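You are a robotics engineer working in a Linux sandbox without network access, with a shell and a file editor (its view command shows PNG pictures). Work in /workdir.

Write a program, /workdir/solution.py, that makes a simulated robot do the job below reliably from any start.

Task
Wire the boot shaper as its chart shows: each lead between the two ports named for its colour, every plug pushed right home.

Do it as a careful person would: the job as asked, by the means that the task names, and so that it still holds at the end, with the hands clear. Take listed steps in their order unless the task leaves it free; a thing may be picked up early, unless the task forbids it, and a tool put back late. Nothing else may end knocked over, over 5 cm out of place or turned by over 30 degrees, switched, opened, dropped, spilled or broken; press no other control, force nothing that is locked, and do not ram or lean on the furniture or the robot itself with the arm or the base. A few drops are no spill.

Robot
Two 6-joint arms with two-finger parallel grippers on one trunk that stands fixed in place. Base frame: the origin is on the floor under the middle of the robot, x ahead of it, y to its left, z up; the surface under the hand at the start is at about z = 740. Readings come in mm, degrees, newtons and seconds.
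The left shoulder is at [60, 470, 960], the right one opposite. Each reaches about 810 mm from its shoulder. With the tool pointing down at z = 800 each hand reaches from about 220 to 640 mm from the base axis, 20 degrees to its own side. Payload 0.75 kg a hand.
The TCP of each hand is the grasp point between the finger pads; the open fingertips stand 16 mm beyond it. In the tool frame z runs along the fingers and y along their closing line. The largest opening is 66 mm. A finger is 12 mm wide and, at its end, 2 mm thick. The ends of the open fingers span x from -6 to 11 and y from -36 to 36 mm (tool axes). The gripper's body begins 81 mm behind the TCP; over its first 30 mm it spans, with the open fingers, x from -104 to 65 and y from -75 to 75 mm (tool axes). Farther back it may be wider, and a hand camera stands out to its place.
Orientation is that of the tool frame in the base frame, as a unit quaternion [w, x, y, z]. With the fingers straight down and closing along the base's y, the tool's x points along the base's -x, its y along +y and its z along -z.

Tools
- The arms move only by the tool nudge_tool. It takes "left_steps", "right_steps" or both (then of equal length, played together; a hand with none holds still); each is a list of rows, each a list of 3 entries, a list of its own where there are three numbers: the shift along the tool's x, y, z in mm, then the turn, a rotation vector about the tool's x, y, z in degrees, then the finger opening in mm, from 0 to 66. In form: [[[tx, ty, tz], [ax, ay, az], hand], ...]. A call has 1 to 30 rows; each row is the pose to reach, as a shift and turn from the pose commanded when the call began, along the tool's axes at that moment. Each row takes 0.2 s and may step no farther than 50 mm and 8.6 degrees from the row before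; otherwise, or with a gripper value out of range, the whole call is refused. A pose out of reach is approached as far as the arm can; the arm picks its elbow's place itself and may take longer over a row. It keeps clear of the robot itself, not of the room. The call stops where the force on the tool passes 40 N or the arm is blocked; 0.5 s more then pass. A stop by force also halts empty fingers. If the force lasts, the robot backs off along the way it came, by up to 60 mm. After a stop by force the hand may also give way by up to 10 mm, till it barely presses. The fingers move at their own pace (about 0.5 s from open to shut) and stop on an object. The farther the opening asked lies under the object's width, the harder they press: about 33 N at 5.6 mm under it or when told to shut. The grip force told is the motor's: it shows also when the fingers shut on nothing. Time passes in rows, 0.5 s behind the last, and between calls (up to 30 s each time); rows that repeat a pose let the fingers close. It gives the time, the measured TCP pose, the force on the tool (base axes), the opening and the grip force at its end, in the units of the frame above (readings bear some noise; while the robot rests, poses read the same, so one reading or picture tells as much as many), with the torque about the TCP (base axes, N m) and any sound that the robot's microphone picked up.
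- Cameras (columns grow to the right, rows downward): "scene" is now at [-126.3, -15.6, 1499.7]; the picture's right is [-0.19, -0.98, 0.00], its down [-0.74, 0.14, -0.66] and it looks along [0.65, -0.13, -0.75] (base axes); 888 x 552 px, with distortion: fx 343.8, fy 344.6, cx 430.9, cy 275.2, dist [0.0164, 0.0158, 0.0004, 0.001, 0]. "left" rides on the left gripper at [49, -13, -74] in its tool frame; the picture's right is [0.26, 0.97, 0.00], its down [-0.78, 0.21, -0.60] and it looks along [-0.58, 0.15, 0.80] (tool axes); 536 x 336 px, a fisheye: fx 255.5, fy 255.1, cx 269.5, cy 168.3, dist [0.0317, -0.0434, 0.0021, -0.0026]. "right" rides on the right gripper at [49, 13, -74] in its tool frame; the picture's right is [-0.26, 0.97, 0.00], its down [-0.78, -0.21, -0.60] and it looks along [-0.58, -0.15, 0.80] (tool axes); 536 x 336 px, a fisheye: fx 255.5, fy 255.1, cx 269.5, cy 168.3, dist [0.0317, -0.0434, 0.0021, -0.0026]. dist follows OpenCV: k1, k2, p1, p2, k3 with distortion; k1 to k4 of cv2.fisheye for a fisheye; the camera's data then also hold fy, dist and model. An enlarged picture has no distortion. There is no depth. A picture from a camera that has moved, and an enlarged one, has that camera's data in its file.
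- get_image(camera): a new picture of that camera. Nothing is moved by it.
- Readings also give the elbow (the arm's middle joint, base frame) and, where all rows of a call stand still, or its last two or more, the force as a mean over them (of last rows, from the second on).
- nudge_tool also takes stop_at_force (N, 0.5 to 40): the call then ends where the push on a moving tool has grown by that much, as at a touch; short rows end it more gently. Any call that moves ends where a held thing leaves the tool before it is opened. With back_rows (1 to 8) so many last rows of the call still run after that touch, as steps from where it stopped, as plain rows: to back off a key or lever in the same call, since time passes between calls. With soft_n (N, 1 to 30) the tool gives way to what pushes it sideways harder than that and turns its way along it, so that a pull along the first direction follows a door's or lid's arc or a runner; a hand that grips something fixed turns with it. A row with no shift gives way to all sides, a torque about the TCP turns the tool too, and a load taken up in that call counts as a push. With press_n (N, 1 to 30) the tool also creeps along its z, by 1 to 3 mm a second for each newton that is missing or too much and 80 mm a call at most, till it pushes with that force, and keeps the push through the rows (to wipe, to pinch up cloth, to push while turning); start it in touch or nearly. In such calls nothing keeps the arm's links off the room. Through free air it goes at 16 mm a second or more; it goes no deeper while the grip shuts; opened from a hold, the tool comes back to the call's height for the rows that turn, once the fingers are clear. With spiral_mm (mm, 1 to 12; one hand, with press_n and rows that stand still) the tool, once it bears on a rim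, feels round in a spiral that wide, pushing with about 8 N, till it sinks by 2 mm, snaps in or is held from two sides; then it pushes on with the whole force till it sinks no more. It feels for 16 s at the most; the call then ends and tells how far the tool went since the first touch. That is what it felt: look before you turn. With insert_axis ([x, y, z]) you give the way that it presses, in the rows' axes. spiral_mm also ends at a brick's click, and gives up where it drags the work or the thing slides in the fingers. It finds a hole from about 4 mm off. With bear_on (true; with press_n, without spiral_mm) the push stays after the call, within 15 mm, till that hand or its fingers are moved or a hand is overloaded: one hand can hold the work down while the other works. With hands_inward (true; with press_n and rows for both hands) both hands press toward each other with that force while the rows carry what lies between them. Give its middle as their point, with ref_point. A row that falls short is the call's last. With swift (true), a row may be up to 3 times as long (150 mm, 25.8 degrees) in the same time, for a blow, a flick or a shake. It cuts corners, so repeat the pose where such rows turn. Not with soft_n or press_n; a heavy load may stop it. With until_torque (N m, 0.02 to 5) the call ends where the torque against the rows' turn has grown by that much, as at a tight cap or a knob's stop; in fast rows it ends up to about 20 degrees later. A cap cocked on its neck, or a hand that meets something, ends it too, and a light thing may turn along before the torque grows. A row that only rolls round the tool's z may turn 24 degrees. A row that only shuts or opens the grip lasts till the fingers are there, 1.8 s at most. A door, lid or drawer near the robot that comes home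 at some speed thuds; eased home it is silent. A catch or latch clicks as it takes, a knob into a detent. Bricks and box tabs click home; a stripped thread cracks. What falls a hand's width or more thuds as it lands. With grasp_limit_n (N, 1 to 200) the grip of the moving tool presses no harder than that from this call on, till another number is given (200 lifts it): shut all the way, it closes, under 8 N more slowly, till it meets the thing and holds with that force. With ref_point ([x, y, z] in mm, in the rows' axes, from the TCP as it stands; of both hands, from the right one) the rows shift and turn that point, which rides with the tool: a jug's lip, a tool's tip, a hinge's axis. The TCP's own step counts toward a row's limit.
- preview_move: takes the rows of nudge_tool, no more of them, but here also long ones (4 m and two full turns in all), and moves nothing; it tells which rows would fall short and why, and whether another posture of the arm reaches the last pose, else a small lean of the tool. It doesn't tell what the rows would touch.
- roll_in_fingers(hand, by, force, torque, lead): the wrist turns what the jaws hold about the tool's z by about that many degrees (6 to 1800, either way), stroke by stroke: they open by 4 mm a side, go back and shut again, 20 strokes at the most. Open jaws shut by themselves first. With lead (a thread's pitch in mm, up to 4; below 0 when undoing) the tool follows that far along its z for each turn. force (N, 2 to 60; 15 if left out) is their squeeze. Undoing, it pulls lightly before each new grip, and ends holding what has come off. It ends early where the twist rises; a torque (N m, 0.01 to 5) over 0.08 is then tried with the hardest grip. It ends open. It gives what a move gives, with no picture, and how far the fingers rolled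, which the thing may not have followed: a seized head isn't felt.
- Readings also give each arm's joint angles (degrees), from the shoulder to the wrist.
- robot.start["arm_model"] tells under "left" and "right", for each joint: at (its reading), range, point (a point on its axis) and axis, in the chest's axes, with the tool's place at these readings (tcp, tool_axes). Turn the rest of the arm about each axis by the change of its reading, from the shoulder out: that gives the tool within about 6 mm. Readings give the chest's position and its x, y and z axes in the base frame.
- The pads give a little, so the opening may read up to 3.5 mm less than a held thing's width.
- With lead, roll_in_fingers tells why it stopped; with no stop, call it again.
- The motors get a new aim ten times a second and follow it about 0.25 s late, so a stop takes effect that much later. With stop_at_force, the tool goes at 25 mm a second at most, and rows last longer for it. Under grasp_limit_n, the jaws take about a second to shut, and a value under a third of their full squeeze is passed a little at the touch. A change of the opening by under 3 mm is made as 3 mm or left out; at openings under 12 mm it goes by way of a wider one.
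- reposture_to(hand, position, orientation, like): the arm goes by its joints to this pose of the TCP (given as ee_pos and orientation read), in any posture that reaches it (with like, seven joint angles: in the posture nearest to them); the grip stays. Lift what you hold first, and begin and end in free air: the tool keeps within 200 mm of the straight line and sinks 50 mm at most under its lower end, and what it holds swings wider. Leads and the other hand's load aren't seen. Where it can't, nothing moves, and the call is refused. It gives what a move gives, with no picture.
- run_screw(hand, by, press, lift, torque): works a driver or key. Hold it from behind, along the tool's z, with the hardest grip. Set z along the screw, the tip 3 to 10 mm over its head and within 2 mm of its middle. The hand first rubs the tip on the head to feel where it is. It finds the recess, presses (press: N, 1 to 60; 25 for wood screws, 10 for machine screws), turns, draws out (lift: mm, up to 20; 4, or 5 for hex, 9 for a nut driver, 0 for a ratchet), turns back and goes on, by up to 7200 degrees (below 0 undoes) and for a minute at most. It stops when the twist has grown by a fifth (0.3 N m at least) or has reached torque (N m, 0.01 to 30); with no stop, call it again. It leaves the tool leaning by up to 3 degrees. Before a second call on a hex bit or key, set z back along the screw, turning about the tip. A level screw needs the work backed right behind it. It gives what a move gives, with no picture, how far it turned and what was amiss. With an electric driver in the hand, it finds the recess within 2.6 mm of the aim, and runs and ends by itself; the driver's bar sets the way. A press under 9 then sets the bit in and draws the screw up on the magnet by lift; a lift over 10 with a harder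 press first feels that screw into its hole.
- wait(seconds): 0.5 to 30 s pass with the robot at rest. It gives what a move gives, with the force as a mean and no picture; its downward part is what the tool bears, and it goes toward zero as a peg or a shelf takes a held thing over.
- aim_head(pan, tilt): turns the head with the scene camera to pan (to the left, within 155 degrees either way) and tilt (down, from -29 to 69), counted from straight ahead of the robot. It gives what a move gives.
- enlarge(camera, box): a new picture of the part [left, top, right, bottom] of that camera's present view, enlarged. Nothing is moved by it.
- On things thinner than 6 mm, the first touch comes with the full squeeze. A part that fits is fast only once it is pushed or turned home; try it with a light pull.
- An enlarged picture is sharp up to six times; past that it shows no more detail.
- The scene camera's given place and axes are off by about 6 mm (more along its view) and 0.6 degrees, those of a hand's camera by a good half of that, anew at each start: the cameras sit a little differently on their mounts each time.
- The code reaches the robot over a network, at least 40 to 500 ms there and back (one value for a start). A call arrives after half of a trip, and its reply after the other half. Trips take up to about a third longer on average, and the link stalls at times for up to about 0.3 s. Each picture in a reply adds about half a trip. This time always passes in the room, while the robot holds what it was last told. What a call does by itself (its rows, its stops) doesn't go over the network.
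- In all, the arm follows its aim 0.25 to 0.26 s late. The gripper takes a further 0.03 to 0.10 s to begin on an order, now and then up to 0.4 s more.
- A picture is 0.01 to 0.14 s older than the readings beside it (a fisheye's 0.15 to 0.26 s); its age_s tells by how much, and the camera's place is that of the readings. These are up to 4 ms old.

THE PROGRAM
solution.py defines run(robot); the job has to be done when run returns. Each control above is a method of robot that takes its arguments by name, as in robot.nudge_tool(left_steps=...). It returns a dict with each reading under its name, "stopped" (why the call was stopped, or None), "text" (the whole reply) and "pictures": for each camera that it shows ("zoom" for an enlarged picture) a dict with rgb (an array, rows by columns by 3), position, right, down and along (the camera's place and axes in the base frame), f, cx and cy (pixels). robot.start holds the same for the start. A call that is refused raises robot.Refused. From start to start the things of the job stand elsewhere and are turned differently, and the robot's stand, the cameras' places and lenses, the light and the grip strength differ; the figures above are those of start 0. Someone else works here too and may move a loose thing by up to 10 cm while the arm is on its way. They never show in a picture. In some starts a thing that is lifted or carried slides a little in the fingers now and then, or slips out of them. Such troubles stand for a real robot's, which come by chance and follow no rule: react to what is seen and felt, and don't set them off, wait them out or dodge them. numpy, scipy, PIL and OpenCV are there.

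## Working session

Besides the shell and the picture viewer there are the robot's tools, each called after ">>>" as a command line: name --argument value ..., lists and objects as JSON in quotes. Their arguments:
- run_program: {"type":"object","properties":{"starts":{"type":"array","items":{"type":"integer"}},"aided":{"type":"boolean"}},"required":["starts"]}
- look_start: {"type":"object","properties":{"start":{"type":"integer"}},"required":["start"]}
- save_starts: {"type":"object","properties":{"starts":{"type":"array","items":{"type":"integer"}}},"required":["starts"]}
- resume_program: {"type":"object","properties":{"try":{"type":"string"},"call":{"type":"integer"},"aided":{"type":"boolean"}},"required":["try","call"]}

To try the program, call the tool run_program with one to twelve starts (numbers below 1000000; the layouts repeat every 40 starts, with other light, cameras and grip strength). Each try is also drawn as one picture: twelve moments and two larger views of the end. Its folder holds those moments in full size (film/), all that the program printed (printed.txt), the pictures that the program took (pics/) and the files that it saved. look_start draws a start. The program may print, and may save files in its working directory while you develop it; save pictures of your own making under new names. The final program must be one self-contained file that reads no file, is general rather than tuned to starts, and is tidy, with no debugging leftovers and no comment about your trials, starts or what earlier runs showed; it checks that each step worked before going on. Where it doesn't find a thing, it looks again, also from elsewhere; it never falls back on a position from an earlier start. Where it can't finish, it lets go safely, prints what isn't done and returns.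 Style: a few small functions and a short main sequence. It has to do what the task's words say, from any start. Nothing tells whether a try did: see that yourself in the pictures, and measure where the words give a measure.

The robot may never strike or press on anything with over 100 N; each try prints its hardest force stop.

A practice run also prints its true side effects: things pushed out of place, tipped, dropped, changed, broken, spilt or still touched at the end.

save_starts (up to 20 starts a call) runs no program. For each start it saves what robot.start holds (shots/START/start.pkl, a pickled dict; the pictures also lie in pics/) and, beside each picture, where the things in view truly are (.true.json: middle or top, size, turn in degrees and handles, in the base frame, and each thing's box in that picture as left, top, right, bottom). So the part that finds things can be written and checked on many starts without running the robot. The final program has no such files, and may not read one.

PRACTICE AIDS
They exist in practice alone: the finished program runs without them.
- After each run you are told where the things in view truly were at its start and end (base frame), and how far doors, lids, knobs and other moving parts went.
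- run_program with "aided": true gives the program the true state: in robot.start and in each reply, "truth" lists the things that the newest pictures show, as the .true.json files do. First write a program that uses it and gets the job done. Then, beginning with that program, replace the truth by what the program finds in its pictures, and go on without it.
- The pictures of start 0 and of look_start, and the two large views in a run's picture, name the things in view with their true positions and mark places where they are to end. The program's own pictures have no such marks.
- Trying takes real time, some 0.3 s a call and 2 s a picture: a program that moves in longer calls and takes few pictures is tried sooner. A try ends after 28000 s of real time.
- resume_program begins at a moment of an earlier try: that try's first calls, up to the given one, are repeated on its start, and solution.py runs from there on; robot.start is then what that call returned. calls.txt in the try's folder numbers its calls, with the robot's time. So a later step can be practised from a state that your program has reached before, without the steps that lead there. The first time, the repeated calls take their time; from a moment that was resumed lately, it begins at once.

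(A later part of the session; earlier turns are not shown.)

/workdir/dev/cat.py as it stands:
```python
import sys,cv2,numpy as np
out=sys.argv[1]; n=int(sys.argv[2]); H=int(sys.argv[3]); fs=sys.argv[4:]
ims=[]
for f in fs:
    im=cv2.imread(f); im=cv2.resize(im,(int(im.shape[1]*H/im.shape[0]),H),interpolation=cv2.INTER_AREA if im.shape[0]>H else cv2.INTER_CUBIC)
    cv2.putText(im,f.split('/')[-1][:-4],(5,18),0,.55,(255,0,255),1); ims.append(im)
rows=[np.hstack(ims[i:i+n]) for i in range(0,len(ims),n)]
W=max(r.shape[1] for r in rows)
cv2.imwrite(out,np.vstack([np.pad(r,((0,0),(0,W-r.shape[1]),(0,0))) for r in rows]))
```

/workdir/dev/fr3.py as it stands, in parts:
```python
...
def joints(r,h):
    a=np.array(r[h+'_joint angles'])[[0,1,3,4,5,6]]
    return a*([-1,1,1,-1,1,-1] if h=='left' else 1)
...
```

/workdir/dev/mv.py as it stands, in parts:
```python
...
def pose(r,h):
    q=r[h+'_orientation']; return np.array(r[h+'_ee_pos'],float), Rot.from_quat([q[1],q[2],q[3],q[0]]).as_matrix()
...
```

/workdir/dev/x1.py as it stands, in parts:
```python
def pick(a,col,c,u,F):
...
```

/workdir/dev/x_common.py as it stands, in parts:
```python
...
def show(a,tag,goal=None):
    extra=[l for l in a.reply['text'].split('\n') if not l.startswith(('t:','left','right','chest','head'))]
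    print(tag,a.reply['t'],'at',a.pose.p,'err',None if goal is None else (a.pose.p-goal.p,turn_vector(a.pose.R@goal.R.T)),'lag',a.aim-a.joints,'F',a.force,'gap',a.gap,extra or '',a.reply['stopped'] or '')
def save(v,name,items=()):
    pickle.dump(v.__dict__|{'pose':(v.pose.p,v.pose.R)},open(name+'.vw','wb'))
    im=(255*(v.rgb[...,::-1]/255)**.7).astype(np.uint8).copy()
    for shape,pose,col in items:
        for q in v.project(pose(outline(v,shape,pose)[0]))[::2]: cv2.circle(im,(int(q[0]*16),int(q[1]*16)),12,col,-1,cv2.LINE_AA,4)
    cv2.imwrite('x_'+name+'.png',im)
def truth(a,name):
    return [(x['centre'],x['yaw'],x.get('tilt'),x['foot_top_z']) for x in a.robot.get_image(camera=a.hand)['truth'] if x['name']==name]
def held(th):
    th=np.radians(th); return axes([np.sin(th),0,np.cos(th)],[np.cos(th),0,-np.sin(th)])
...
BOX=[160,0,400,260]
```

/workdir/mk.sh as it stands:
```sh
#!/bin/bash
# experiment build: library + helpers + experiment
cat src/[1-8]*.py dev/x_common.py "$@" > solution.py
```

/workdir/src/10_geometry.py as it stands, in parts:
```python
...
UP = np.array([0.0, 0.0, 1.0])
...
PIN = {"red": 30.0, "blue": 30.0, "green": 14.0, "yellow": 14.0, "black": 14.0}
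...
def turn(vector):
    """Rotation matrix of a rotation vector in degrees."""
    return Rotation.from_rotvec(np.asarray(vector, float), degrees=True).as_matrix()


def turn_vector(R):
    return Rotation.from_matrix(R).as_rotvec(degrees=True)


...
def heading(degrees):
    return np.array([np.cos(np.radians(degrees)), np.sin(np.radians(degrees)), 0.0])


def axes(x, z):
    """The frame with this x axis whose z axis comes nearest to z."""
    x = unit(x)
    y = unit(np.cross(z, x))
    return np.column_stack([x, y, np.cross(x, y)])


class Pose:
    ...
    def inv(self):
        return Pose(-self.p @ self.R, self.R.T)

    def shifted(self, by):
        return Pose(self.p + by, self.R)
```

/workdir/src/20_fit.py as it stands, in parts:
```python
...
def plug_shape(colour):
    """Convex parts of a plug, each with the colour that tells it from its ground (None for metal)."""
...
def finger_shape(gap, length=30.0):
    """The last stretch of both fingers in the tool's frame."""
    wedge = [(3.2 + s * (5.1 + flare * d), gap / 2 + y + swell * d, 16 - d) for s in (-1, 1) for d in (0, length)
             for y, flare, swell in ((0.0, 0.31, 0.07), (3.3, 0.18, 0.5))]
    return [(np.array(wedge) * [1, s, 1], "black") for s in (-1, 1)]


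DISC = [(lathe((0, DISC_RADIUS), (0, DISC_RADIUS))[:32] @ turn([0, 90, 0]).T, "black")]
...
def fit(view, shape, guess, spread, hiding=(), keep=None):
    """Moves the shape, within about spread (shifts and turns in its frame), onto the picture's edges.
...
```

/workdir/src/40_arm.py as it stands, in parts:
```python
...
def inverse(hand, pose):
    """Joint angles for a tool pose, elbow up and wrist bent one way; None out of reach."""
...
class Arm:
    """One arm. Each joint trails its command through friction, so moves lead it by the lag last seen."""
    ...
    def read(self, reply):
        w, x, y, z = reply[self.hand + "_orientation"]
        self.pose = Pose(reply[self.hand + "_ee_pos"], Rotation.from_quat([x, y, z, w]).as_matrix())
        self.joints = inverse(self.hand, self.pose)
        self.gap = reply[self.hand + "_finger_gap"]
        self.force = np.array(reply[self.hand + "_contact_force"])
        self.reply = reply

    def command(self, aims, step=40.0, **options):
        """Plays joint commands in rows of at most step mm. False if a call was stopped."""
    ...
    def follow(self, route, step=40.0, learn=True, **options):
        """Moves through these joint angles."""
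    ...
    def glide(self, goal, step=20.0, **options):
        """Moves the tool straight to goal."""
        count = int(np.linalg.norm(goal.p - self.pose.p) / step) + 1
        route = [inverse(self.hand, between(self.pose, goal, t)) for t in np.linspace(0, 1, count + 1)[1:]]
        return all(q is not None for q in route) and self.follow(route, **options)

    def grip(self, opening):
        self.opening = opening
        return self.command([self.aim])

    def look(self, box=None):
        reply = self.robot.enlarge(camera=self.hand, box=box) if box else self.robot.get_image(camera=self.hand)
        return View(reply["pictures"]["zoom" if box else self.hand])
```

```bash
cd /workdir; cut -c1-215 runs/008_start0/printed.txt | sed -e 's/array//g' | sed -n '12,72p'; rm -f tmp/a.png; python3 dev/cat.py tmp/a.png 4 420 runs/008_start0/x_red_{d0,d2,i03,i09}.png runs/008_start0/x_black_{h,d2,i03,o}.png
```

```text
hover 27.9 at [525.1 235.8 850.3] err (([-1.89,  0.99, -3.62]), ([-0.05,  0.62,  0.05])) lag [ 0.08  1.03 -0.53  0.61  0.28 -0.08] F [-10.8   6.8   4.9] gap 14.0  
disc [532.32 227.97 790.73] [-0.02 -0.04  1.  ] [1.] plug [ 0.94  1.12 -0.63] [0.81 0.92 0.96] tip-disc [ 2.47  7.76 10.3 ]
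servo 30.9 at [521.3 225.1 846.2] err (([-0.26, -0.14, -2.16]), ([-0.14,  0.22, -0.08])) lag [-0.19  0.86 -0.48  0.29  0.47  0.28] F [-8.6  9.1  5. ] gap 14.0  
disc [532.75 226.8  791.4 ] [-0.02 -0.03  1.  ] [0.98] plug [ 0.79  0.88 -0.63] [0.81 0.97 1.  ] tip-disc [-0.42 -0.21  6.32]
servo 33.2 at [521.7 224.1 843.7] err (([-0.39, -0.24,  0.66]), ([-0.17,  0.25, -0.14])) lag [-0.24  1.16 -0.54  0.64  0.79 -0.39] F [-7.8  8.7  5.9] gap 14.0  
disc [532.67 226.47 791.19] [-0.02 -0.03  1.  ] [0.99] plug [ 1.22  1.03 -0.81] [0.82 0.95 1.  ] tip-disc [ 0.26 -1.11  3.61]
servo 35.6 at [522.4 223.4 842. ] err (([ 0.45, -0.6 , -0.82]), ([ 0.09, -0.2 , -0.13])) lag [-0.18  0.85 -0.44  0.04  0.53  0.1 ] F [-8.7  7.7  4.6] gap 14.0  
push 1 37.1 at [522.4 223.7 840.1] err (([ 0.38, -0.4 ,  0.28]), ([-0.28, -0.21,  0.32])) lag [ 0.18  0.82 -0.33  0.2   0.32  0.43] F [-5.1  4.8  6. ] gap 14.0  
push -2 38.6 at [522.9 223.4 839.3] err (([ 0.81, -0.81,  2.48]), ([-0.33, -0.46,  0.17])) lag [ 0.17  1.05 -0.38 -0.05  0.31  0.48] F [-6.5  5.3  7.1] gap 14.0  
   disc [532.41 226.12 791.19] [-0.02 -0.03  1.  ] [1.] plug [ 1.23  1.32 -0.65] [0.79 0.92 1.  ] tip-disc [ 1.99 -2.13 -0.68] face [ 1.94 -1.82 29.32]
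push -5 41.0 at [523.8 223.4 839.1] err (([ 1.64, -0.91,  5.28]), ([-0.37, -0.72,  0.27])) lag [ 0.17  1.31 -0.28  0.18  0.17  0.2 ] F [-6.8  4.9  9.7] gap 14.0  
push -8 42.5 at [524.8 223.6 838.6] err (([ 2.57, -0.81,  7.77]), ([-0.37, -0.98,  0.26])) lag [ 0.12  1.54 -0.23  0.19  0.09 -0.  ] F [-8.7  6.5 10.7] gap 14.0  
   disc [532.4  226.23 790.89] [-0.02 -0.03  1.  ] [1.] plug [ 1.34  0.71 -0.65] [0.8  0.98 1.  ] tip-disc [ 4.51 -1.47 -1.15] face [ 4.04 -1.12 28.85]
push -11 44.9 at [525.4 223.9 838.1] err (([ 3.1 , -0.62, 10.27]), ([-0.2 , -1.33,  0.21])) lag [ 0.13  1.78 -0.29  0.07 -0.15 -0.15] F [-7.8  5.8 13.4] gap 14.0  
push -14 46.4 at [526.2 223.7 837.9] err (([ 3.83, -0.92, 13.07]), ([-0.04, -1.64,  0.17])) lag [ 0.17  2.02 -0.21  0.22 -0.35 -0.57] F [-10.1   6.9  14.7] gap 14.0  
   disc [532.59 226.01 791.04] [-0.02 -0.03  1.  ] [1.] plug [ 0.82  0.83 -1.42] [0.77 0.95 1.  ] tip-disc [ 6.74 -0.88 -1.36] face [ 6.12 -0.77 28.63]
push -17 48.8 at [527.3 223.8 837.5] err (([ 4.86, -0.92, 15.67]), ([-0.24, -1.9 ,  0.31])) lag [ 0.13  2.26 -0.13  0.3  -0.42 -0.59] F [-12.   10.1  17.4] gap 14.0  
push -20 50.3 at [528.7 224.2 837.1] err (([ 6.19, -0.62, 18.26]), ([-0.13, -2.  ,  0.11])) lag [-0.06  2.57 -0.08  0.35 -0.21 -1.13] F [-11.9   9.2  18.4] gap 14.0  
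   disc [532.62 225.83 790.79] [-0.02 -0.03  1.  ] [1.] plug [ 0.69  1.03 -1.7 ] [0.79 0.95 1.  ] tip-disc [ 8.22 -0.44 -1.79] face [ 8.48 -0.3  28.21]
push -23 52.7 at [530.2 224.4 836.2] err (([ 7.62, -0.53, 20.36]), ([-0.18, -2.31,  0.21])) lag [-0.12  2.67  0.07  0.32 -0.36 -1.19] F [-10.6  11.5  20.8] gap 14.0  
push -26 54.2 at [531.6 224.9 835. ] err (([ 8.95, -0.13, 22.16]), ([-0.23, -2.41,  0.31])) lag [-0.26  2.83  0.21  0.53 -0.3  -1.49] F [-10.9  11.1  21. ] gap 14.0  
   disc [532.3  225.94 790.56] [-0.02 -0.03  1.  ] [1.] plug [-0.35  0.79 -1.94] [0.69 0.88 0.59] tip-disc [12.43  0.99 -2.61] face [12.13  0.71 27.38]
push -29 56.6 at [532.7 225.1 834.3] err (([ 9.98, -0.03, 24.46]), ([-0.43, -2.67,  0.46])) lag [-0.31  3.03  0.26  0.54 -0.38 -1.42] F [-6.2  8.6 21. ] gap 14.0  
push -32 58.1 at [532.8 226.1 829.8] err (([10.01,  0.86, 22.95]), ([-0.39, -2.57,  0.62])) lag [-0.38  2.87  0.24  0.56 -0.43 -1.32] F [-7.4  9.2 19.6] gap 14.0  
   disc [532.06 225.57 790.53] [-0.02 -0.03  1.  ] [1.] plug [ 0.77  1.02 -1.43] [0.39 0.72 0.87] tip-disc [14.01  2.97 -8.96] face [13.23  2.13 21.02]
push -35 60.4 at [533.2 225.9 829.4] err (([10.34,  0.56, 25.55]), ([-0.27, -2.82,  0.41])) lag [-0.37  3.18  0.14  0.42 -0.49 -1.52] F [-10.5  10.9  23.3] gap 14.0  
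push -38 62.0 at [534.  225.7 828.8] err (([11.07,  0.26, 27.95]), ([-0.27, -3.08,  0.41])) lag [-0.36  3.41  0.18  0.49 -0.6  -1.71] F [-11.4  11.1  25.5] gap 14.0  
   disc [531.9  225.43 790.21] [-0.02 -0.03  1.  ] [1.] plug [ 1.09  1.13 -1.45] [0.41 0.57 0.8 ] tip-disc [16.12  2.79 -9.84] face [14.89  1.78 20.11]
push -41 64.5 at [534.8 225.6 828.2] err (([11.8 ,  0.05, 30.35]), ([-0.41, -3.44,  0.2 ])) lag [-0.44  3.67  0.02 -0.13 -0.62 -1.31] F [-12.3  13.5  26.8] gap 14.0  
[([539.0, 241.0, 812.0], 6.0, 20, [777.0, 846.0]), ([480.0, 71.0, 750.0], -105.0, 77, [735.0, 765.0])]
relax 68.1 at [535.2 225.8 828.1] err None lag [-0.    0.03  0.05  0.33  0.04 -0.36] F [-1.8  3.4  3.6] gap 14.0  
open 70.1 at [534.5 224.7 827.9] err None lag [ 0.21 -0.03  0.14  0.67 -0.11 -0.19] F [-3.9  3.3  1.8] gap 30.0  
[([529.0, 239.0, 810.0], -25.0, 1, [776.0, 844.0]), ([474.0, 66.0, 750.0], -157.0, 77, [733.0, 767.0])]
above 81.4 at [259.1 266.8 801.5] err (([-0.39, -1.32,  0.97]), ([-0.26, -0.08, -0.28])) lag [ 0.07  1.16 -0.49 -0.06  0.48  0.41] F [-3.7 10.   2.2] gap 36.0  
plug [263.35 262.21 743.68] [ 0.11  0.99 -0.07] [1.  0.6 1. ]
above 84.8 at [264.4 259.2 775.2] err (([-0.05, -0.71,  1.78]), ([ 0.37, -0.06, -0.16])) lag [ 0.22  1.13  0.63  0.11 -0.47  0.42] F [ 2.6 -3.4  4. ] gap 36.0  
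plug [262.57 261.49 744.28] [ 0.11  0.99 -0.12] [1.   0.74 0.99]
near 88.0 at [263.8 258.8 763. ] err (([0.06, 0.34, 1.2 ]), ([ 0.28, -0.01,  0.14])) lag [ 0.16  1.16 -0.36  0.16  0.01  0.01] F [-5.1 10.3  4.3] gap 36.0  
down 90.0 at [263.8 258.2 755.8] err (([ 0.06, -0.26,  2.  ]), ([ 0.19, -0.18,  0.42])) lag [ 0.18  1.31 -0.17  0.26 -0.84  0.28] F [-6.9  9.4 12.7] gap 35.5  
grip 91.7 at [264.4 258.  755.7] err (([ 0.66, -0.46,  1.9 ]), ([ 0.12, -0.16,  0.08])) lag [ 0.17  1.32 -0.18  0.1  -0.7   0.06] F [-2.2  0.7 14.1] gap 11.2  
up 93.9 at [264.8 258.7 824.2] err (([1.06, 0.24, 0.4 ]), ([-0.41,  0.1 , -0.09])) lag [-0.09 -0.9  -0.53 -0.02  0.47  0.04] F [-1.9  2.7 -9.5] gap 11.2  
held [-0.16 -2.47 -1.11] [ 0.04  4.05 -0.25] [0.76 0.5  0.9 ]
hover 101.6 at [523.9 -59.1 834.2] err (([-0.79, -2.36, -3.27]), ([-0.11,  0.29, -0.51])) lag [ 0.12  0.44 -0.09  0.55 -0.03 -0.43] F [-9.2 14.5  4.3] gap 11.2  
disc [531.97 -59.25 791.82] [-0.04 -0.03  1.  ] [1.] plug [ 1.52  1.66 -0.66] [0.71 0.95 0.9 ] tip-disc [ 1.9  -3.33  9.39]
servo 104.1 at [520.9 -56.7 830.8] err (([ 0.93,  2.  , -2.07]), ([0.51, 0.4 , 0.26])) lag [-0.12  0.31  0.98  0.97 -0.16 -0.93] F [0.5 0.3 4.8] gap 11.2  
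disc [531.7  -59.95 791.93] [-0.04 -0.03  1.  ] [1.] plug [ 1.85  1.77 -0.87] [0.7  0.85 0.9 ] tip-disc [0.9  0.98 5.74]
servo 106.5 at [521.3 -57.8 828. ] err (([1.32, 1.48, 1.  ]), ([ 0.14, -0.23,  0.41])) lag [-0.13  0.37 -0.1   0.4  -0.55 -0.43] F [-13.1  21.2   5.6] gap 11.2  
disc [531.54 -59.88 792.24] [-0.04 -0.03  1.  ] [0.99] plug [ 1.52  1.64 -1.21] [0.75 0.97 0.89] tip-disc [ 2.24 -0.41  3.1 ]
servo 108.9 at [519.4 -58.9 825.7] err (([-0.4 ,  0.28, -1.6 ]), ([-0.03,  0.2 ,  0.15])) lag [-0.1  -1.1   0.88  0.55 -0.5  -0.34] F [ 10.6 -16.8  -3.4] gap 11.2  
push 1 110.4 at [519.8 -60.6 826.7] err (([-0.12, -1.51,  2.4 ]), ([-0.49, -0.14, -0.06])) lag [ 0.16  0.54 -0.12  0.37 -0.26 -0.16] F [-11.1  16.6   5.2] gap 11.2  
push -2 112.0 at [520.4 -60.9 824.6] err (([ 0.36, -1.9 ,  3.29]), ([-0.3 , -0.27, -0.21])) lag [ 0.16  0.46  0.18  0.45 -0.37 -0.61] F [-7.  10.3  5.4] gap 11.2  
   disc [531.29 -60.29 792.5 ] [-0.04 -0.03  1.  ] [1.] plug [ 1.37  1.63 -1.1 ] [0.8  0.97 0.8 ] tip-disc [ 1.51 -3.57 -0.25] face [ 1.45 -3.44 13.75]
push -5 114.4 at [520.8 -61.1 824.6] err (([ 0.64, -2.19,  6.29]), ([-0.28, -0.53, -0.32])) lag [ 0.17  0.73  0.09  0.26 -0.4  -0.69] F [-11.9  19.    6.6] gap 11.2  
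push -8 115.9 at [521.4 -61.7 824.6] err (([ 1.12, -2.88,  9.29]), ([-0.67, -0.74, -0.37])) lag [ 0.15  1.03 -0.09  0.03 -0.15 -0.37] F [-7.9  9.6  7.8] gap 11.2  
   disc [531.43 -60.4  792.42] [-0.04 -0.03  1.  ] [1.] plug [ 1.56  1.72 -1.27] [0.81 0.98 0.83] tip-disc [ 2.78 -4.56 -0.26] face [ 2.6  -4.38 13.74]
push -11 118.3 at [521.7 -62.  824.5] err (([ 1.29, -3.27, 12.18]), ([-0.64, -0.89, -0.48])) lag [ 0.17  1.29 -0.1   0.05 -0.22 -0.62] F [-13.7  19.2   9.7] gap 11.2  
push -14 119.9 at [522.  -62.7 824.3] err (([ 1.47, -4.06, 14.98]), ([-0.87, -1.12, -0.59])) lag [ 0.18  1.55 -0.24 -0.19 -0.06 -0.43] F [-11.5  16.8  10.9] gap 11.2  
   disc [531.12 -60.45 792.37] [-0.04 -0.03  1.  ] [1.] plug [ 1.53  1.67 -1.18] [0.73 0.94 0.83] tip-disc [ 3.83 -5.6  -0.39] face [ 3.55 -5.37 13.6 ]
push -17 122.2 at [522.5 -63.2 824.2] err (([ 1.85, -4.65, 17.87]), ([-0.89, -1.27, -0.6 ])) lag [ 0.21  1.69 -0.02 -0.09 -0.25 -0.71] F [-13.8  19.2  13.4] gap 11.2  
push -20 123.7 at [523.4 -63.8 824. ] err (([ 2.63, -5.34, 20.67]), ([-1.09, -1.61, -0.55])) lag [ 0.22  1.78  0.15 -0.4  -0.31 -0.5 ] F [-6.2  7.3 11.2] gap 11.2  
   disc [531.03 -60.31 792.21] [-0.04 -0.03  1.  ] [0.99] plug [ 1.53  1.57 -0.89] [0.8  0.91 0.88] tip-disc [ 5.29 -6.8  -0.44] face [ 4.92 -6.5  13.55]
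```

View /workdir/tmp/a.png

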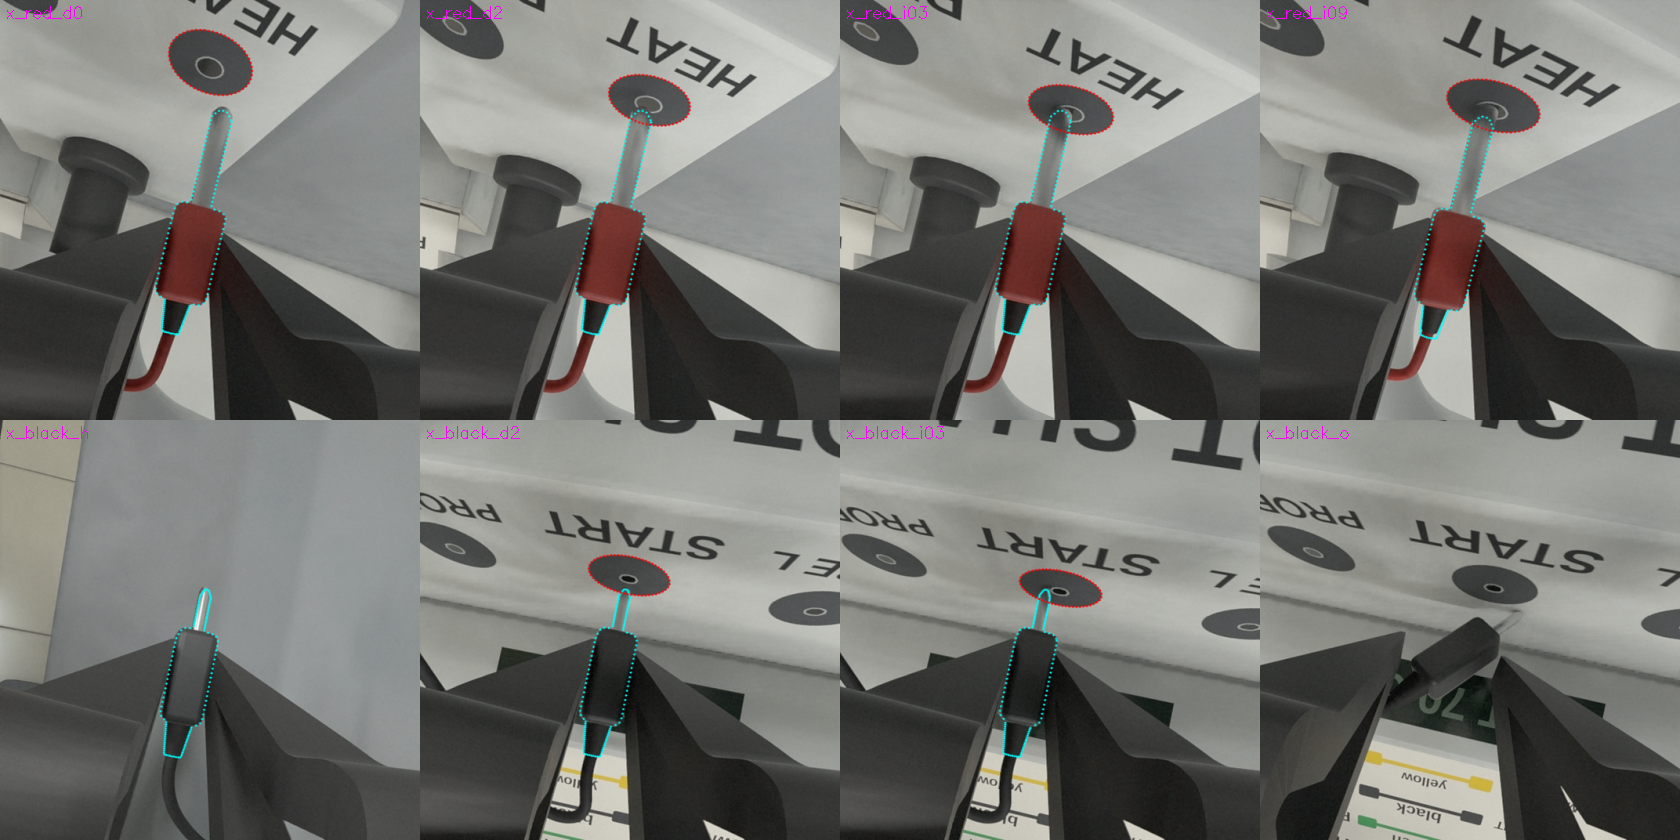

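```bash
cd /workdir; python3 - <<'E'
s=open('dev/x1.py').read()
open('dev/x_pick.py','w').write(s[:s.index('def run')])
E
cat > dev/x2.py <<'E'
def run(robot):
    a=Arm(robot,'left')
    g=Pose((300,400,950),axes([-1,0,0],-UP)); a.follow([inverse('left',g)])
    print(robot.preview_move(left_steps=[[[0,0,0],[0,0,0],66],[[0,0,900],[0,0,0],66]]))
    v=a.look([100,0,460,226]); F,sh=fit(v,finger_shape(66),a.pose,[3,3,3,.3,.3,.3],keep=lambda P:P[:,2]>-12); F=(a.pose.inv@F).p
    for col,c,u,port,az in [('red',[389,343,747],[-.25,.97,0],[532.5,227,791],5),('black',[258,271,746],[0,1,0],[531.5,-60,792],-15)]:
        H=pick(a,col,c,u,F); L=14+PIN[col]
        D=Pose(port)
        def goal(h,off=(0,0)): return Pose(D([*off,h+L]),axes(-D.R[:,2],-heading(az)))@H.inv
        def see(tag):
            v=a.look(BOX); P,s2=fit(v,plug_shape(col),a.pose@H,[1.5,1,1.5,1,3,1]); D2,sh=fit(v,DISC,D,[3,3,3,2,2,.1],[P(p) for p,_ in plug_shape(col)])
            d=(a.pose@H).inv@P; print('   ',tag,'disc',D2.p,sh,'plug',d.p,turn_vector(d.R),s2,'tip',D2.inv(P([L,0,0])),'face',D2.inv(P([14,0,0])))
            save(v,f'{col}_{tag}',[(plug_shape(col),P,(255,255,0)),(DISC,D2,(0,0,255))]); return D2,a.pose.inv@P
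        a.follow([inverse('left',goal(70).shifted([-50,0,0]))]); a.glide(goal(20))
        for n,off in enumerate([(0,0),(2.5,0),(0,2.5)]):
            D,H=see(f'{n}a'); a.glide(goal(7,off),step=5); D,H=see(f'{n}b'); a.glide(goal(3,off),step=5); see(f'{n}c'); show(a,'pre')
            a.command([a.aim],press_n=18,spiral_mm=4,insert_axis=H.R[:,0].tolist()); show(a,'spiral'); see(f'{n}d'); print(truth(a,col+' plug')[0])
            robot.wait(seconds=1)
            a.aim=a.joints; a.command([a.aim]); show(a,'still')
            if n<2:
                a.glide(a.pose.shifted(UP*(PIN[col]+25)),step=8); show(a,'out'); 
                a.read(robot.reposture_to(hand='left',position=goal(30).p.tolist(),orientation=np.roll(Rotation.from_matrix(goal(30).R).as_quat(),1).tolist())); a.aim=inverse('left',goal(30)); show(a,'repost',goal(30))
                a.glide(goal(16))
        a.grip(30); show(a,'open'); v=a.look(BOX); save(v,f'{col}_o')
        a.glide(a.pose.shifted(-a.pose.R[:,2]*50)); v=a.look(BOX); save(v,f'{col}_r');print(truth(a,col+' plug')[0])
        a.glide(a.pose.shifted([-50,0,60]))
E
./mk.sh dev/x_pick.py dev/x2.py; python3 -c "import solution"
```

```text
(no output)
```

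>>> run_program --starts '[0]' --aided true

```text
start 0: the program ran to its end; ended at 200 s after 109 calls; force stops 7, the hardest at 40 N; side effects: none; picture: runs/009_start0/film.png
truly, at the start (base frame, mm): red lead middle [444.0, 217.0, 743.0]; red plug middle [387.0, 353.0, 747.0], turned -83.0 degrees; red plug middle [464.0, 67.0, 747.0], turned -72.0 degrees; green lead middle [460.0, -212.0, 744.0]; green plug middle [462.0, -58.0, 746.0], turned 117.0 degrees; green plug middle [376.0, -324.0, 746.0], turned 0.0 degrees; black lead middle [305.0, 131.0, 743.0]; black plug middle [258.0, 273.0, 746.0], turned -17.0 degrees; black plug middle [251.0, -7.0, 746.0], turned -166.0 degrees; yellow lead middle [329.0, -356.0, 743.0]; yellow plug middle [244.0, -239.0, 746.0], turned 1.0 degrees; yellow plug middle [326.0, -506.0, 746.0], turned -146.0 degrees; blue lead middle [455.0, -315.0, 743.0]; blue plug middle [379.0, -193.0, 747.0], turned -38.0 degrees; blue plug middle [485.0, -470.0, 747.0], turned -82.0 degrees
truly, at the end (base frame, mm): red lead middle [552.0, 165.0, 810.0]; red plug middle [529.0, 240.0, 789.0], turned 4.0 degrees; red plug middle [478.0, 63.0, 748.0], turned -118.0 degrees; green lead middle [460.0, -212.0, 744.0]; green plug middle [462.0, -58.0, 746.0], turned 117.0 degrees; green plug middle [376.0, -324.0, 746.0], turned 0.0 degrees; black lead middle [487.0, -82.0, 792.0]; black plug middle [532.0, -50.0, 802.0], turned -13.0 degrees; black plug middle [371.0, -14.0, 746.0], turned 179.0 degrees; yellow lead middle [329.0, -356.0, 743.0]; yellow plug middle [244.0, -239.0, 746.0], turned 1.0 degrees; yellow plug middle [326.0, -506.0, 746.0], turned -146.0 degrees; blue lead middle [455.0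, -315.0, 743.0]; blue plug middle [379.0, -193.0, 747.0], turned -38.0 degrees; blue plug middle [485.0, -470.0, 747.0], turned -82.0 degrees
the readings are from after the stop); the commanded pose is now the measured one
    1d disc [530.06 -61.69 792.86] [1.] plug [-0.82  0.22 -0.79] [ 0.86 -4.79 -0.9 ] [0.7  0.65 0.84] tip [ 2.77 -0.31 -7.54] face [ 3.3  -0.69  6.45]
([534.0, -51.0, 804.0], -12.0, 6, [777.0, 830.0])
still 171.2 at [525.  -60.7 814. ] err None lag [ 0.01  0.13 -0.33 -0.42  0.18  0.22] F [-0.3 -0.3  1. ] gap 11.2 ['stops so far: 6, the hardest at 40 N'] 
out 173.5 at [526.2 -60.9 853.8] err None lag [-0.07 -1.94  0.48 -0.12  0.37  0.4 ] F [ 14.5 -23.4  -8.8] gap 11.2 ['stops so far: 6, the hardest at 40 N'] 
repost 174.7 at [520.6 -57.4 842.4] err (array([-0.87,  2.82, -9.91]), array([0.7 , 0.54, 0.2 ])) lag [-0.05 -0.57 -0.45 -0.05 -0.02  0.26] F [-9.4 17.6  4.3] gap 11.2 ['stops so far: 6, the hardest at 40 N'] 
    2a disc [530.98 -60.86 792.84] [1.] plug [-1.1   0.18 -0.34] [ 0.33 -5.29 -0.05] [0.78 0.96 0.88] tip [-4.85  2.62  4.32] face [-3.48  2.08 18.24]
    2b disc [529.85 -62.26 793.43] [1.] plug [0.27 0.2  0.18] [ 0.1  -0.47  0.08] [0.73 0.94 0.88] tip [-2.62  3.3   0.02] face [-2.41  3.17 14.01]
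    2c disc [529.7  -62.35 793.36] [1.] plug [ 0.12 -0.28  0.08] [ 0.   -0.48  0.06] [0.73 0.94 0.89] tip [-1.36  2.73 -0.02] face [-1.29  2.59 13.98]
pre 180.9 at [520.1 -58.4 821.5] err None lag [ 0.03 -0.15 -0.45  0.09 -0.04 -0.22] F [-11.7  19.7   9.1] gap 11.2 ['stops so far: 6, the hardest at 40 N'] 
spiral 187.4 at [522.8 -61.7 811.4] err None lag [0. 0. 0. 0. 0. 0.] F [-3.9  5.   1.9] gap 11.2 ['the left tool went since the first touch: [2.5, -2.4, -10.5]', 'stops so far: 7, the hardest at 40 N', 'stopped in row 3 (left hand): the force on the tool passed its limit at 40 N (the readings are from after the stop); the commanded pose is now the measured one'] stopped in row 3 (left hand): the force on the tool passed its limit at 40 N (the readings are from after the stop); the commanded pose is now the measured one
    2d disc [529.15 -63.05 793.65] [1.] plug [-0.39 -0.19 -0.66] [ 0.41 -3.63 -0.58] [0.72 0.45 0.95] tip [ 2.11 -0.08 -9.51] face [ 2.22 -0.38  4.48]
([533.0, -51.0, 801.0], -11.0, 3, [775.0, 828.0])
still 192.3 at [522.8 -61.7 811.4] err None lag [ 0.04 -0.11  0.24  0.19 -0.21 -0.17] F [-5.   7.3  2.6] gap 11.2 ['stops so far: 7, the hardest at 40 N'] 
open 194.1 at [522.5 -61.6 810.4] err None lag [ 0.03 -0.16  0.4   0.89 -0.19 -0.63] F [-6.4 10.8  2.7] gap 30.2 ['stops so far: 7, the hardest at 40 N'] 
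([532.0, -50.0, 802.0], -13.0, 0, [776.0, 828.0])
```

```bash
cd /workdir; cat runs/009_start0/printed.txt | sed -e 's/array//g' -e "s/'stops so far[^']*'//" -e 's/(the readings are from after.*//' | grep -v -E '^(above|plug|near|down|grip|up) '| cut -c1-330 | head -52; rm -f tmp/a.png; python3 dev/cat.py tmp/a.png 4 420 runs/009_start0/x_red_{0d,2d,o,r}.png runs/009_start0/x_black_{0d,2d,o,r}.png
```

```text
{'stopped': None, 'text': "left hand would fall short: row 2 (row 2: the arm can't take that pose from this posture; short by 589.0 mm and 0.0 degrees; no clear posture reaches the last pose from here)", 'left hand would fall short': "row 2 (row 2: the arm can't take that pose from this posture; short by 589.0 mm and 0.0 degrees
held [ 1.5  -1.82 -0.11] [-1.33  0.1   0.3 ] [0.86 0.95 1.  ]
    0a disc [532.97 227.84 791.7 ] [1.] plug [ 0.84  1.06 -0.16] [-0.16 -2.51 -0.14] [0.82 1.   1.  ] tip [-3.94 -0.21 15.75] face [-1.78  0.76 45.65]
    0b disc [532.37 226.08 791.47] [1.] plug [ 0.17 -0.35  0.28] [-0.04 -0.1  -0.02] [0.8  0.99 1.  ] tip [ 0.19 -0.74  6.06] face [ 0.43 -0.55 36.06]
    0c disc [532.26 225.63 791.31] [1.] plug [ 0.42  0.14 -0.42] [ 0.17  0.68 -0.07] [0.82 0.98 1.  ] tip [0.19 0.61 2.51] face [-0.    0.53 32.51]
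pre 32.6 at [520.9 224.3 843.1] err None lag [-0.29  1.15  0.48  0.62  1.   -0.64] F [ 3.7 -1.   5.2] gap 13.8  
spiral 38.9 at [522.1 223.1 808.6] err None lag [0. 0. 0. 0. 0. 0.] F [-5.9  2.1  1.4] gap 13.8 ['the left tool went since the first touch: [1.2, -0.3, -18.8]', 'heard: snap', 'stopped in row 3 (left hand): it sank and bears again, or is held from two sides; the commanded pose is now the measured one'] stopped in row 3 (left han
    0d disc [531.54 223.51 790.24] [1.] plug [-0.11  0.15 -0.63] [-0.25  0.41 -0.63] [0.74 0.04 1.  ] tip [  3.03   0.81 -30.02] face [ 1.98  0.43 -0.04]
([529.0, 240.0, 789.0], 7.0, 0, [755.0, 823.0])
still 43.7 at [522.1 223.1 808.8] err None lag [ 0.02  0.04  0.08  0.34  0.05 -0.37] F [-3.   1.2  0.5] gap 13.8  
out 45.4 at [519.8 223.5 810.4] err None lag [0. 0. 0. 0. 0. 0.] F [ 2.4  1.1 -0.5] gap 14.0 [, 'stopped in row 4 (left hand): the force on the tool passed its limit at 40 N 
repost 47.1 at [513.8 223.2 829.6] err (([ -7.07,   0.04, -40.64]), ([ 1.78,  3.36, -0.56])) lag [ 0.27 -4.66  0.16 -0.83  0.76  1.53] F [-3.6  2.7  3.9] gap 14.0 [, 'stopped (left hand): the force on the tool passed its limit at 40 N 
    1a disc [532.37 224.63 791.08] [1.] plug [-0.69  0.84 -3.12] [-0.49  5.    0.07] [0.23 0.44 0.19] tip [ -0.99  -0.44 -10.46] face [-2.81 -1.24 19.48]
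    1b disc [532.62 225.81 790.43] [1.] plug [ 0.99 -0.17 -3.12] [-0.83  2.38 -0.47] [0.36 0.39 0.25] tip [  2.69   0.26 -14.18] face [ 1.81 -0.58 15.79]
    1c disc [532.76 226.58 790.26] [1.] plug [ 1.93 -0.52 -2.37] [-1.35  2.54  0.92] [0.56 0.41 0.32] tip [  5.45   0.33 -17.14] face [ 4.4   0.23 12.84]
pre 54.6 at [518.5 225.1 826. ] err None lag [ 0.57 -4.39 -0.21 -2.63 -0.13  2.58] F [-12.8   5.3  10.7] gap 13.8 [] 
spiral 64.7 at [517.5 225.3 818.6] err None lag [0. 0. 0. 0. 0. 0.] F [-5.   2.7  2.4] gap 13.8 ['the left tool went since the first touch: [-0.8, 0.4, -7.3]', , 'stopped in row 3 (left hand): it sank and bears again, or is held from two sides; the commanded pose is now the measured one'] stopped in row 3 (left hand): it sank an
    1d disc [532.4  226.14 790.1 ] [1.] plug [ 5.47 -0.44 -2.28] [-0.46 -1.18 -0.33] [0.63 0.18 0.76] tip [  1.51   0.44 -27.93] face [2.55 0.32 2.05]
([530.0, 240.0, 789.0], 6.0, 1, [755.0, 823.0])
still 69.6 at [517.4 225.4 818.7] err None lag [-0.    0.03 -0.04 -0.01  0.    0.01] F [-3.6  2.1  2.9] gap 14.0 [] 
out 71.5 at [514.5 226.5 821.3] err None lag [0. 0. 0. 0. 0. 0.] F [ 3.8 -1.  -3. ] gap 14.0 [, 'stopped in row 5 (left hand): the force on the tool passed its limit at 40 N 
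repost 73.1 at [509.6 226.7 826.9] err (([ -6.06,   3.2 , -44.25]), ([ 2.66,  4.03, -0.77])) lag [-0.19 -5.09  0.28 -0.2   1.07 -0.13] F [ 0.7  1.9 -4.2] gap 13.8 [, 'stopped (left hand): the force on the tool passed its limit at 40 N 
    2a disc [532.45 226.5  790.61] [0.86] plug [ 1.6  -0.72  0.6 ] [ 0.28 -1.04 -0.49] [0.29 0.18 0.3 ] tip [-10.22   3.4  -16.44] face [-8.03  2.29 13.46]
    2b disc [532.44 226.05 790.54] [0.83] plug [-0.41 -0.07 -0.86] [-0.57  0.45  0.2 ] [0.28 0.16 0.23] tip [ -7.19   2.47 -18.21] face [-6.21  1.62 11.76]
    2c disc [532.48 225.83 790.29] [0.82] plug [-1.32  0.28 -0.47] [-0.57 -0.19  0.17] [0.28 0.23 0.27] tip [ -5.86   2.6  -16.86] face [-5.09  1.75 13.11]
pre 81.1 at [511.1 225.8 824.1] err None lag [ 1.11 -4.63  1.06 -0.41  0.93  0.03] F [  2.9 -10.3   4.9] gap 13.8 [] 
spiral 99.6 at [513.6 225.1 820.9] err None lag [ 1.05 -5.48  1.54 -1.58  0.66  1.55] F [-9.3  7.  12. ] gap 13.8 ['the left tool went since the first touch: [1.6, -0.6, -3.3]', ] 
    2d disc [532.33 225.68 790.42] [1.] plug [ 7.8   1.42 -2.6 ] [-0.39 -0.81  1.41] [0.72 0.16 0.81] tip [ -1.22   0.14 -29.31] face [-0.41  0.06  0.68]
([529.0, 240.0, 789.0], 4.0, 1, [755.0, 823.0])
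still 104.5 at [513.7 224.9 820.8] err None lag [ 0.05 -0.07  0.11  0.23 -0.1   0.02] F [-8.9  5.8 13.1] gap 13.8 [] 
open 106.4 at [512.3 226.5 813.5] err None lag [-0.03 -0.86  0.08  0.14  0.04  0.22] F [-0.2 -1.9  3.6] gap 29.8 [] 
([529.0, 240.0, 789.0], 4.0, 1, [755.0, 823.0])
held [-2.36 -2.23  2.22] [-0.47  5.41 -0.14] [0.74 0.98 0.94]
    0a disc [531.37 -59.18 790.75] [1.] plug [ 1.47  1.69 -0.61] [ 0.5  -1.87 -0.27] [0.79 0.88 0.72] tip [3.83 7.18 0.08] face [ 5.02  7.22 14.02]
    0b disc [531.16 -60.23 791.94] [1.] plug [-0.2   0.07  0.05] [ 0.21  0.53 -0.19] [0.79 0.99 0.89] tip [ 1.69  4.76 -0.33] face [ 1.7   4.6  13.67]
    0c disc [531.05 -60.04 792.05] [1.] plug [-0.05 -0.32  0.27] [ 0.2  -1.41  0.13] [0.85 0.81 0.89] tip [ 1.06  0.94 -0.62] face [ 1.34  0.73 13.38]
pre 141.8 at [524.4 -57.9 821.6] err None lag [-0.59 -0.57  0.47  0.25 -0.09 -0.24] F [-11.4  20.5  10.2] gap 11.2 [] 
spiral 146.0 at [525.5 -59.7 814.7] err None lag [0. 0. 0. 0. 0. 0.] F [-10.   15.1   1.8] gap 11.2 ['the left tool went since the first touch: [1.1, -1.3, -7.1]', , 'stopped in row 3 (left hand): the force on the tool passed its limit at 40 N 
    0d disc [530.74 -60.32 792.15] [1.] plug [ 0.07 -0.46  0.02] [ 0.52 -2.54 -0.18] [0.84 0.53 0.8 ] tip [ 2.48 -0.34 -7.62] face [ 2.78 -0.75  6.37]
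([534.0, -51.0, 804.0], -13.0, 6, [777.0, 830.0])
still 150.8 at [525.5 -59.7 814.7] err None lag [0. 0. 0. 0. 0. 0.] F [-5.5  7.1  1. ] gap 11.2 [] 
out 153.2 at [525.6 -58.5 851.2] err None lag [-0.1  -1.84 -0.35  0.19  0.33 -0.05] F [-1.3  1.5 -7.1] gap 11.2 [] 
repost 154.4 at [522.3 -56.9 844.5] err (([ 0.83,  2.26, -7.55]), ([0.56, 0.29, 0.22])) lag [-0.13 -0.69  0.12 -0.04 -0.11  0.02] F [ 4.  -6.2  3. ] gap 11.2 [] 
    1a disc [531.31 -60.03 792.03] [1.] plug [ 0.23 -0.56  0.68] [ 0.22 -2.96  0.88] [0.8  1.   0.89] tip [-7.23  1.14  3.73] face [-6.35  0.89 17.7 ]
    1b disc [530.95 -60.63 792.7 ] [1.] plug [-0.26  0.02 -0.17] [ 0.35 -0.81 -0.01] [0.75 0.9  0.89] tip [-1.15  0.61 -0.36] face [-0.94  0.34 13.64]
    1c disc [530.75 -60.61 792.72] [1.] plug [-0.1   0.24 -0.11] [ 0.5   0.87 -0.06] [0.75 0.87 0.89] tip [ 2.35  0.09 -0.18] face [ 2.21  0.11 13.82]
pre 160.8 at [524.5 -58.9 822.2] err None lag [ 0.12 -0.46 -0.45  0.61 -0.27 -0.49] F [-4.4  6.8  3.5] gap 11.2 [] 
spiral 166.2 at [525.2 -60.7 813.9] err None lag [0. 0. 0. 0. 0. 0.] F [-5.1  5.   1.5] gap 11.2 ['the left tool went since the first touch: [1.0, -0.5, -7.3]', , 'stopped in row 3 (left hand): the force on the tool passed its limit at 40 N 
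    1d disc [530.06 -61.69 792.86] [1.] plug [-0.82  0.22 -0.79] [ 0.86 -4.79 -0.9 ] [0.7  0.65 0.84] tip [ 2.77 -0.31 -7.54] face [ 3.3  -0.69  6.45]
([534.0, -51.0, 804.0], -12.0, 6, [777.0, 830.0])
still 171.2 at [525.  -60.7 814. ] err None lag [ 0.01  0.13 -0.33 -0.42  0.18  0.22] F [-0.3 -0.3  1. ] gap 11.2 [] 
out 173.5 at [526.2 -60.9 853.8] err None lag [-0.07 -1.94  0.48 -0.12  0.37  0.4 ] F [ 14.5 -23.4  -8.8] gap 11.2 [] 
```

View /workdir/tmp/a.png

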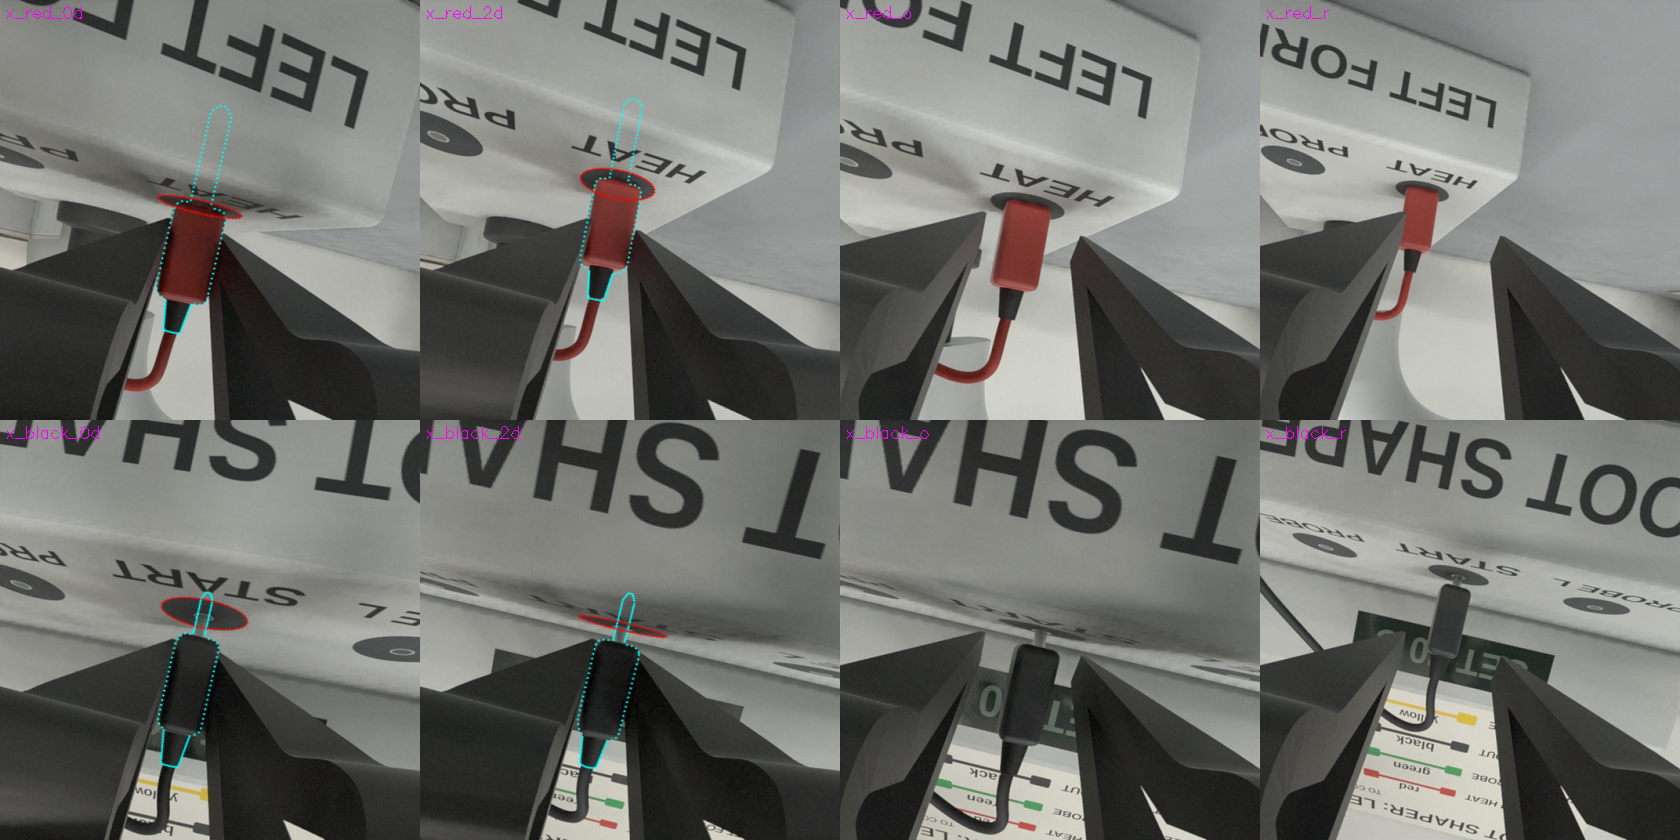

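```bash
cd /workdir; ls runs/005_start0 runs/005_start1 runs/004_start0 | head -60; cat dev/fr3.py | head -40; tail -5 runs/009_start0/calls.txt | cut -c1-300
```

```text
runs/004_start0:
calls.txt
film
film.png
l0.pkl
l1.pkl
l2.pkl
l3.pkl
l4.pkl
l5.pkl
pics
printed.txt
scene.pkl
solution.py
z0.pkl
z1.pkl

runs/005_start0:
calls.txt
film
film.png
log.pkl
pics
printed.txt
side.pkl
sidez.pkl
sidez2.pkl
solution.py

runs/005_start1:
calls.txt
film
film.png
log.pkl
pics
printed.txt
side.pkl
sidez.pkl
sidez2.pkl
solution.py
import pickle,sys; sys.path.insert(0,'dev')
from kin import *; from base import pose,DOWN
np.set_printoptions(precision=2,suppress=True,linewidth=170)
def joints(r,h):
    a=np.array(r[h+'_joint angles'])[[0,1,3,4,5,6]]
    return a*([-1,1,1,-1,1,-1] if h=='left' else 1)
for s in (0,1):
  L=pickle.load(open(f'runs/005_start{s}/log.pkl','rb')); st=pickle.load(open(f'shots/{s}/start.pkl','rb'))
  for H in SH:
    p0,R0=pose(st,H); C=[];Q=[]; A=R0@DOWN.T
    for h,ps,r in L:
        if h!=H or len(ps)>1: continue
        p,R=ps[-1]; C.append(np.degrees(ik(h,p0+A@(p-p0),A@R))); Q.append(joints(r,h))
    C=np.array(C);Q=np.array(Q); res=[]
    for j in range(6):
        best=(9,)
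        for d in np.arange(0,1.5,.025):
            x=C[0,j];X=[]
            for c in C[:,j]: x=np.clip(x,c-d,c+d); X.append(x)
            e=(Q[:,j]-X)[15:]; best=min(best,(e.std(),d,e.mean()))
        res.append('d%.2f off%.2f sd%.2f'%(best[1],best[2],best[0]))
    print(s,H,' | '.join(res))
105 194.5 s enlarge
106 196.7 s nudge_tool
107 197.1 s enlarge
108 197.7 s get_image
109 200.1 s nudge_tool
```

```bash
cd /workdir; cat > dev/x3.py <<'E'
def run(robot):
    LOG=[]; rng=np.random.default_rng(1)
    for h,s in(('left',1),('right',-1)):
        a=Arm(robot,h); a.opening=0
        def rec(tag): LOG.append((h,tag,a.aim.copy(),a.joints.copy(),{k:v for k,v in a.reply.items() if k not in('pictures','truth')}))
        a.follow([inverse(h,Pose((300,400*s,950),axes([-1,0,0],-UP)))]); rec('park')
        for n,(p,az) in enumerate([((520,240*s,900),5*s),((520,20*s,900),-15*s)]):
            g=Pose(p,axes(-UP,-heading(az)))@Pose(R=held(55)).inv
            a.follow([inverse(h,g)]); rec('go')
            for k in range(24):
                a.command([inverse(h,g@Pose(rng.normal(size=3)*5,turn(rng.normal(size=3)*.5)))]); rec(f'r{n}')
                if k%6==5: a.read(robot.wait(seconds=2)); rec(f'w{n}')
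        a.follow([inverse(h,Pose((300,400*s,950),axes([-1,0,0],-UP)))]); rec('park')
    pickle.dump(LOG,open('log.pkl','wb'))
E
./mk.sh dev/x3.py; python3 -c "import solution"
```

```text
(no output)
```

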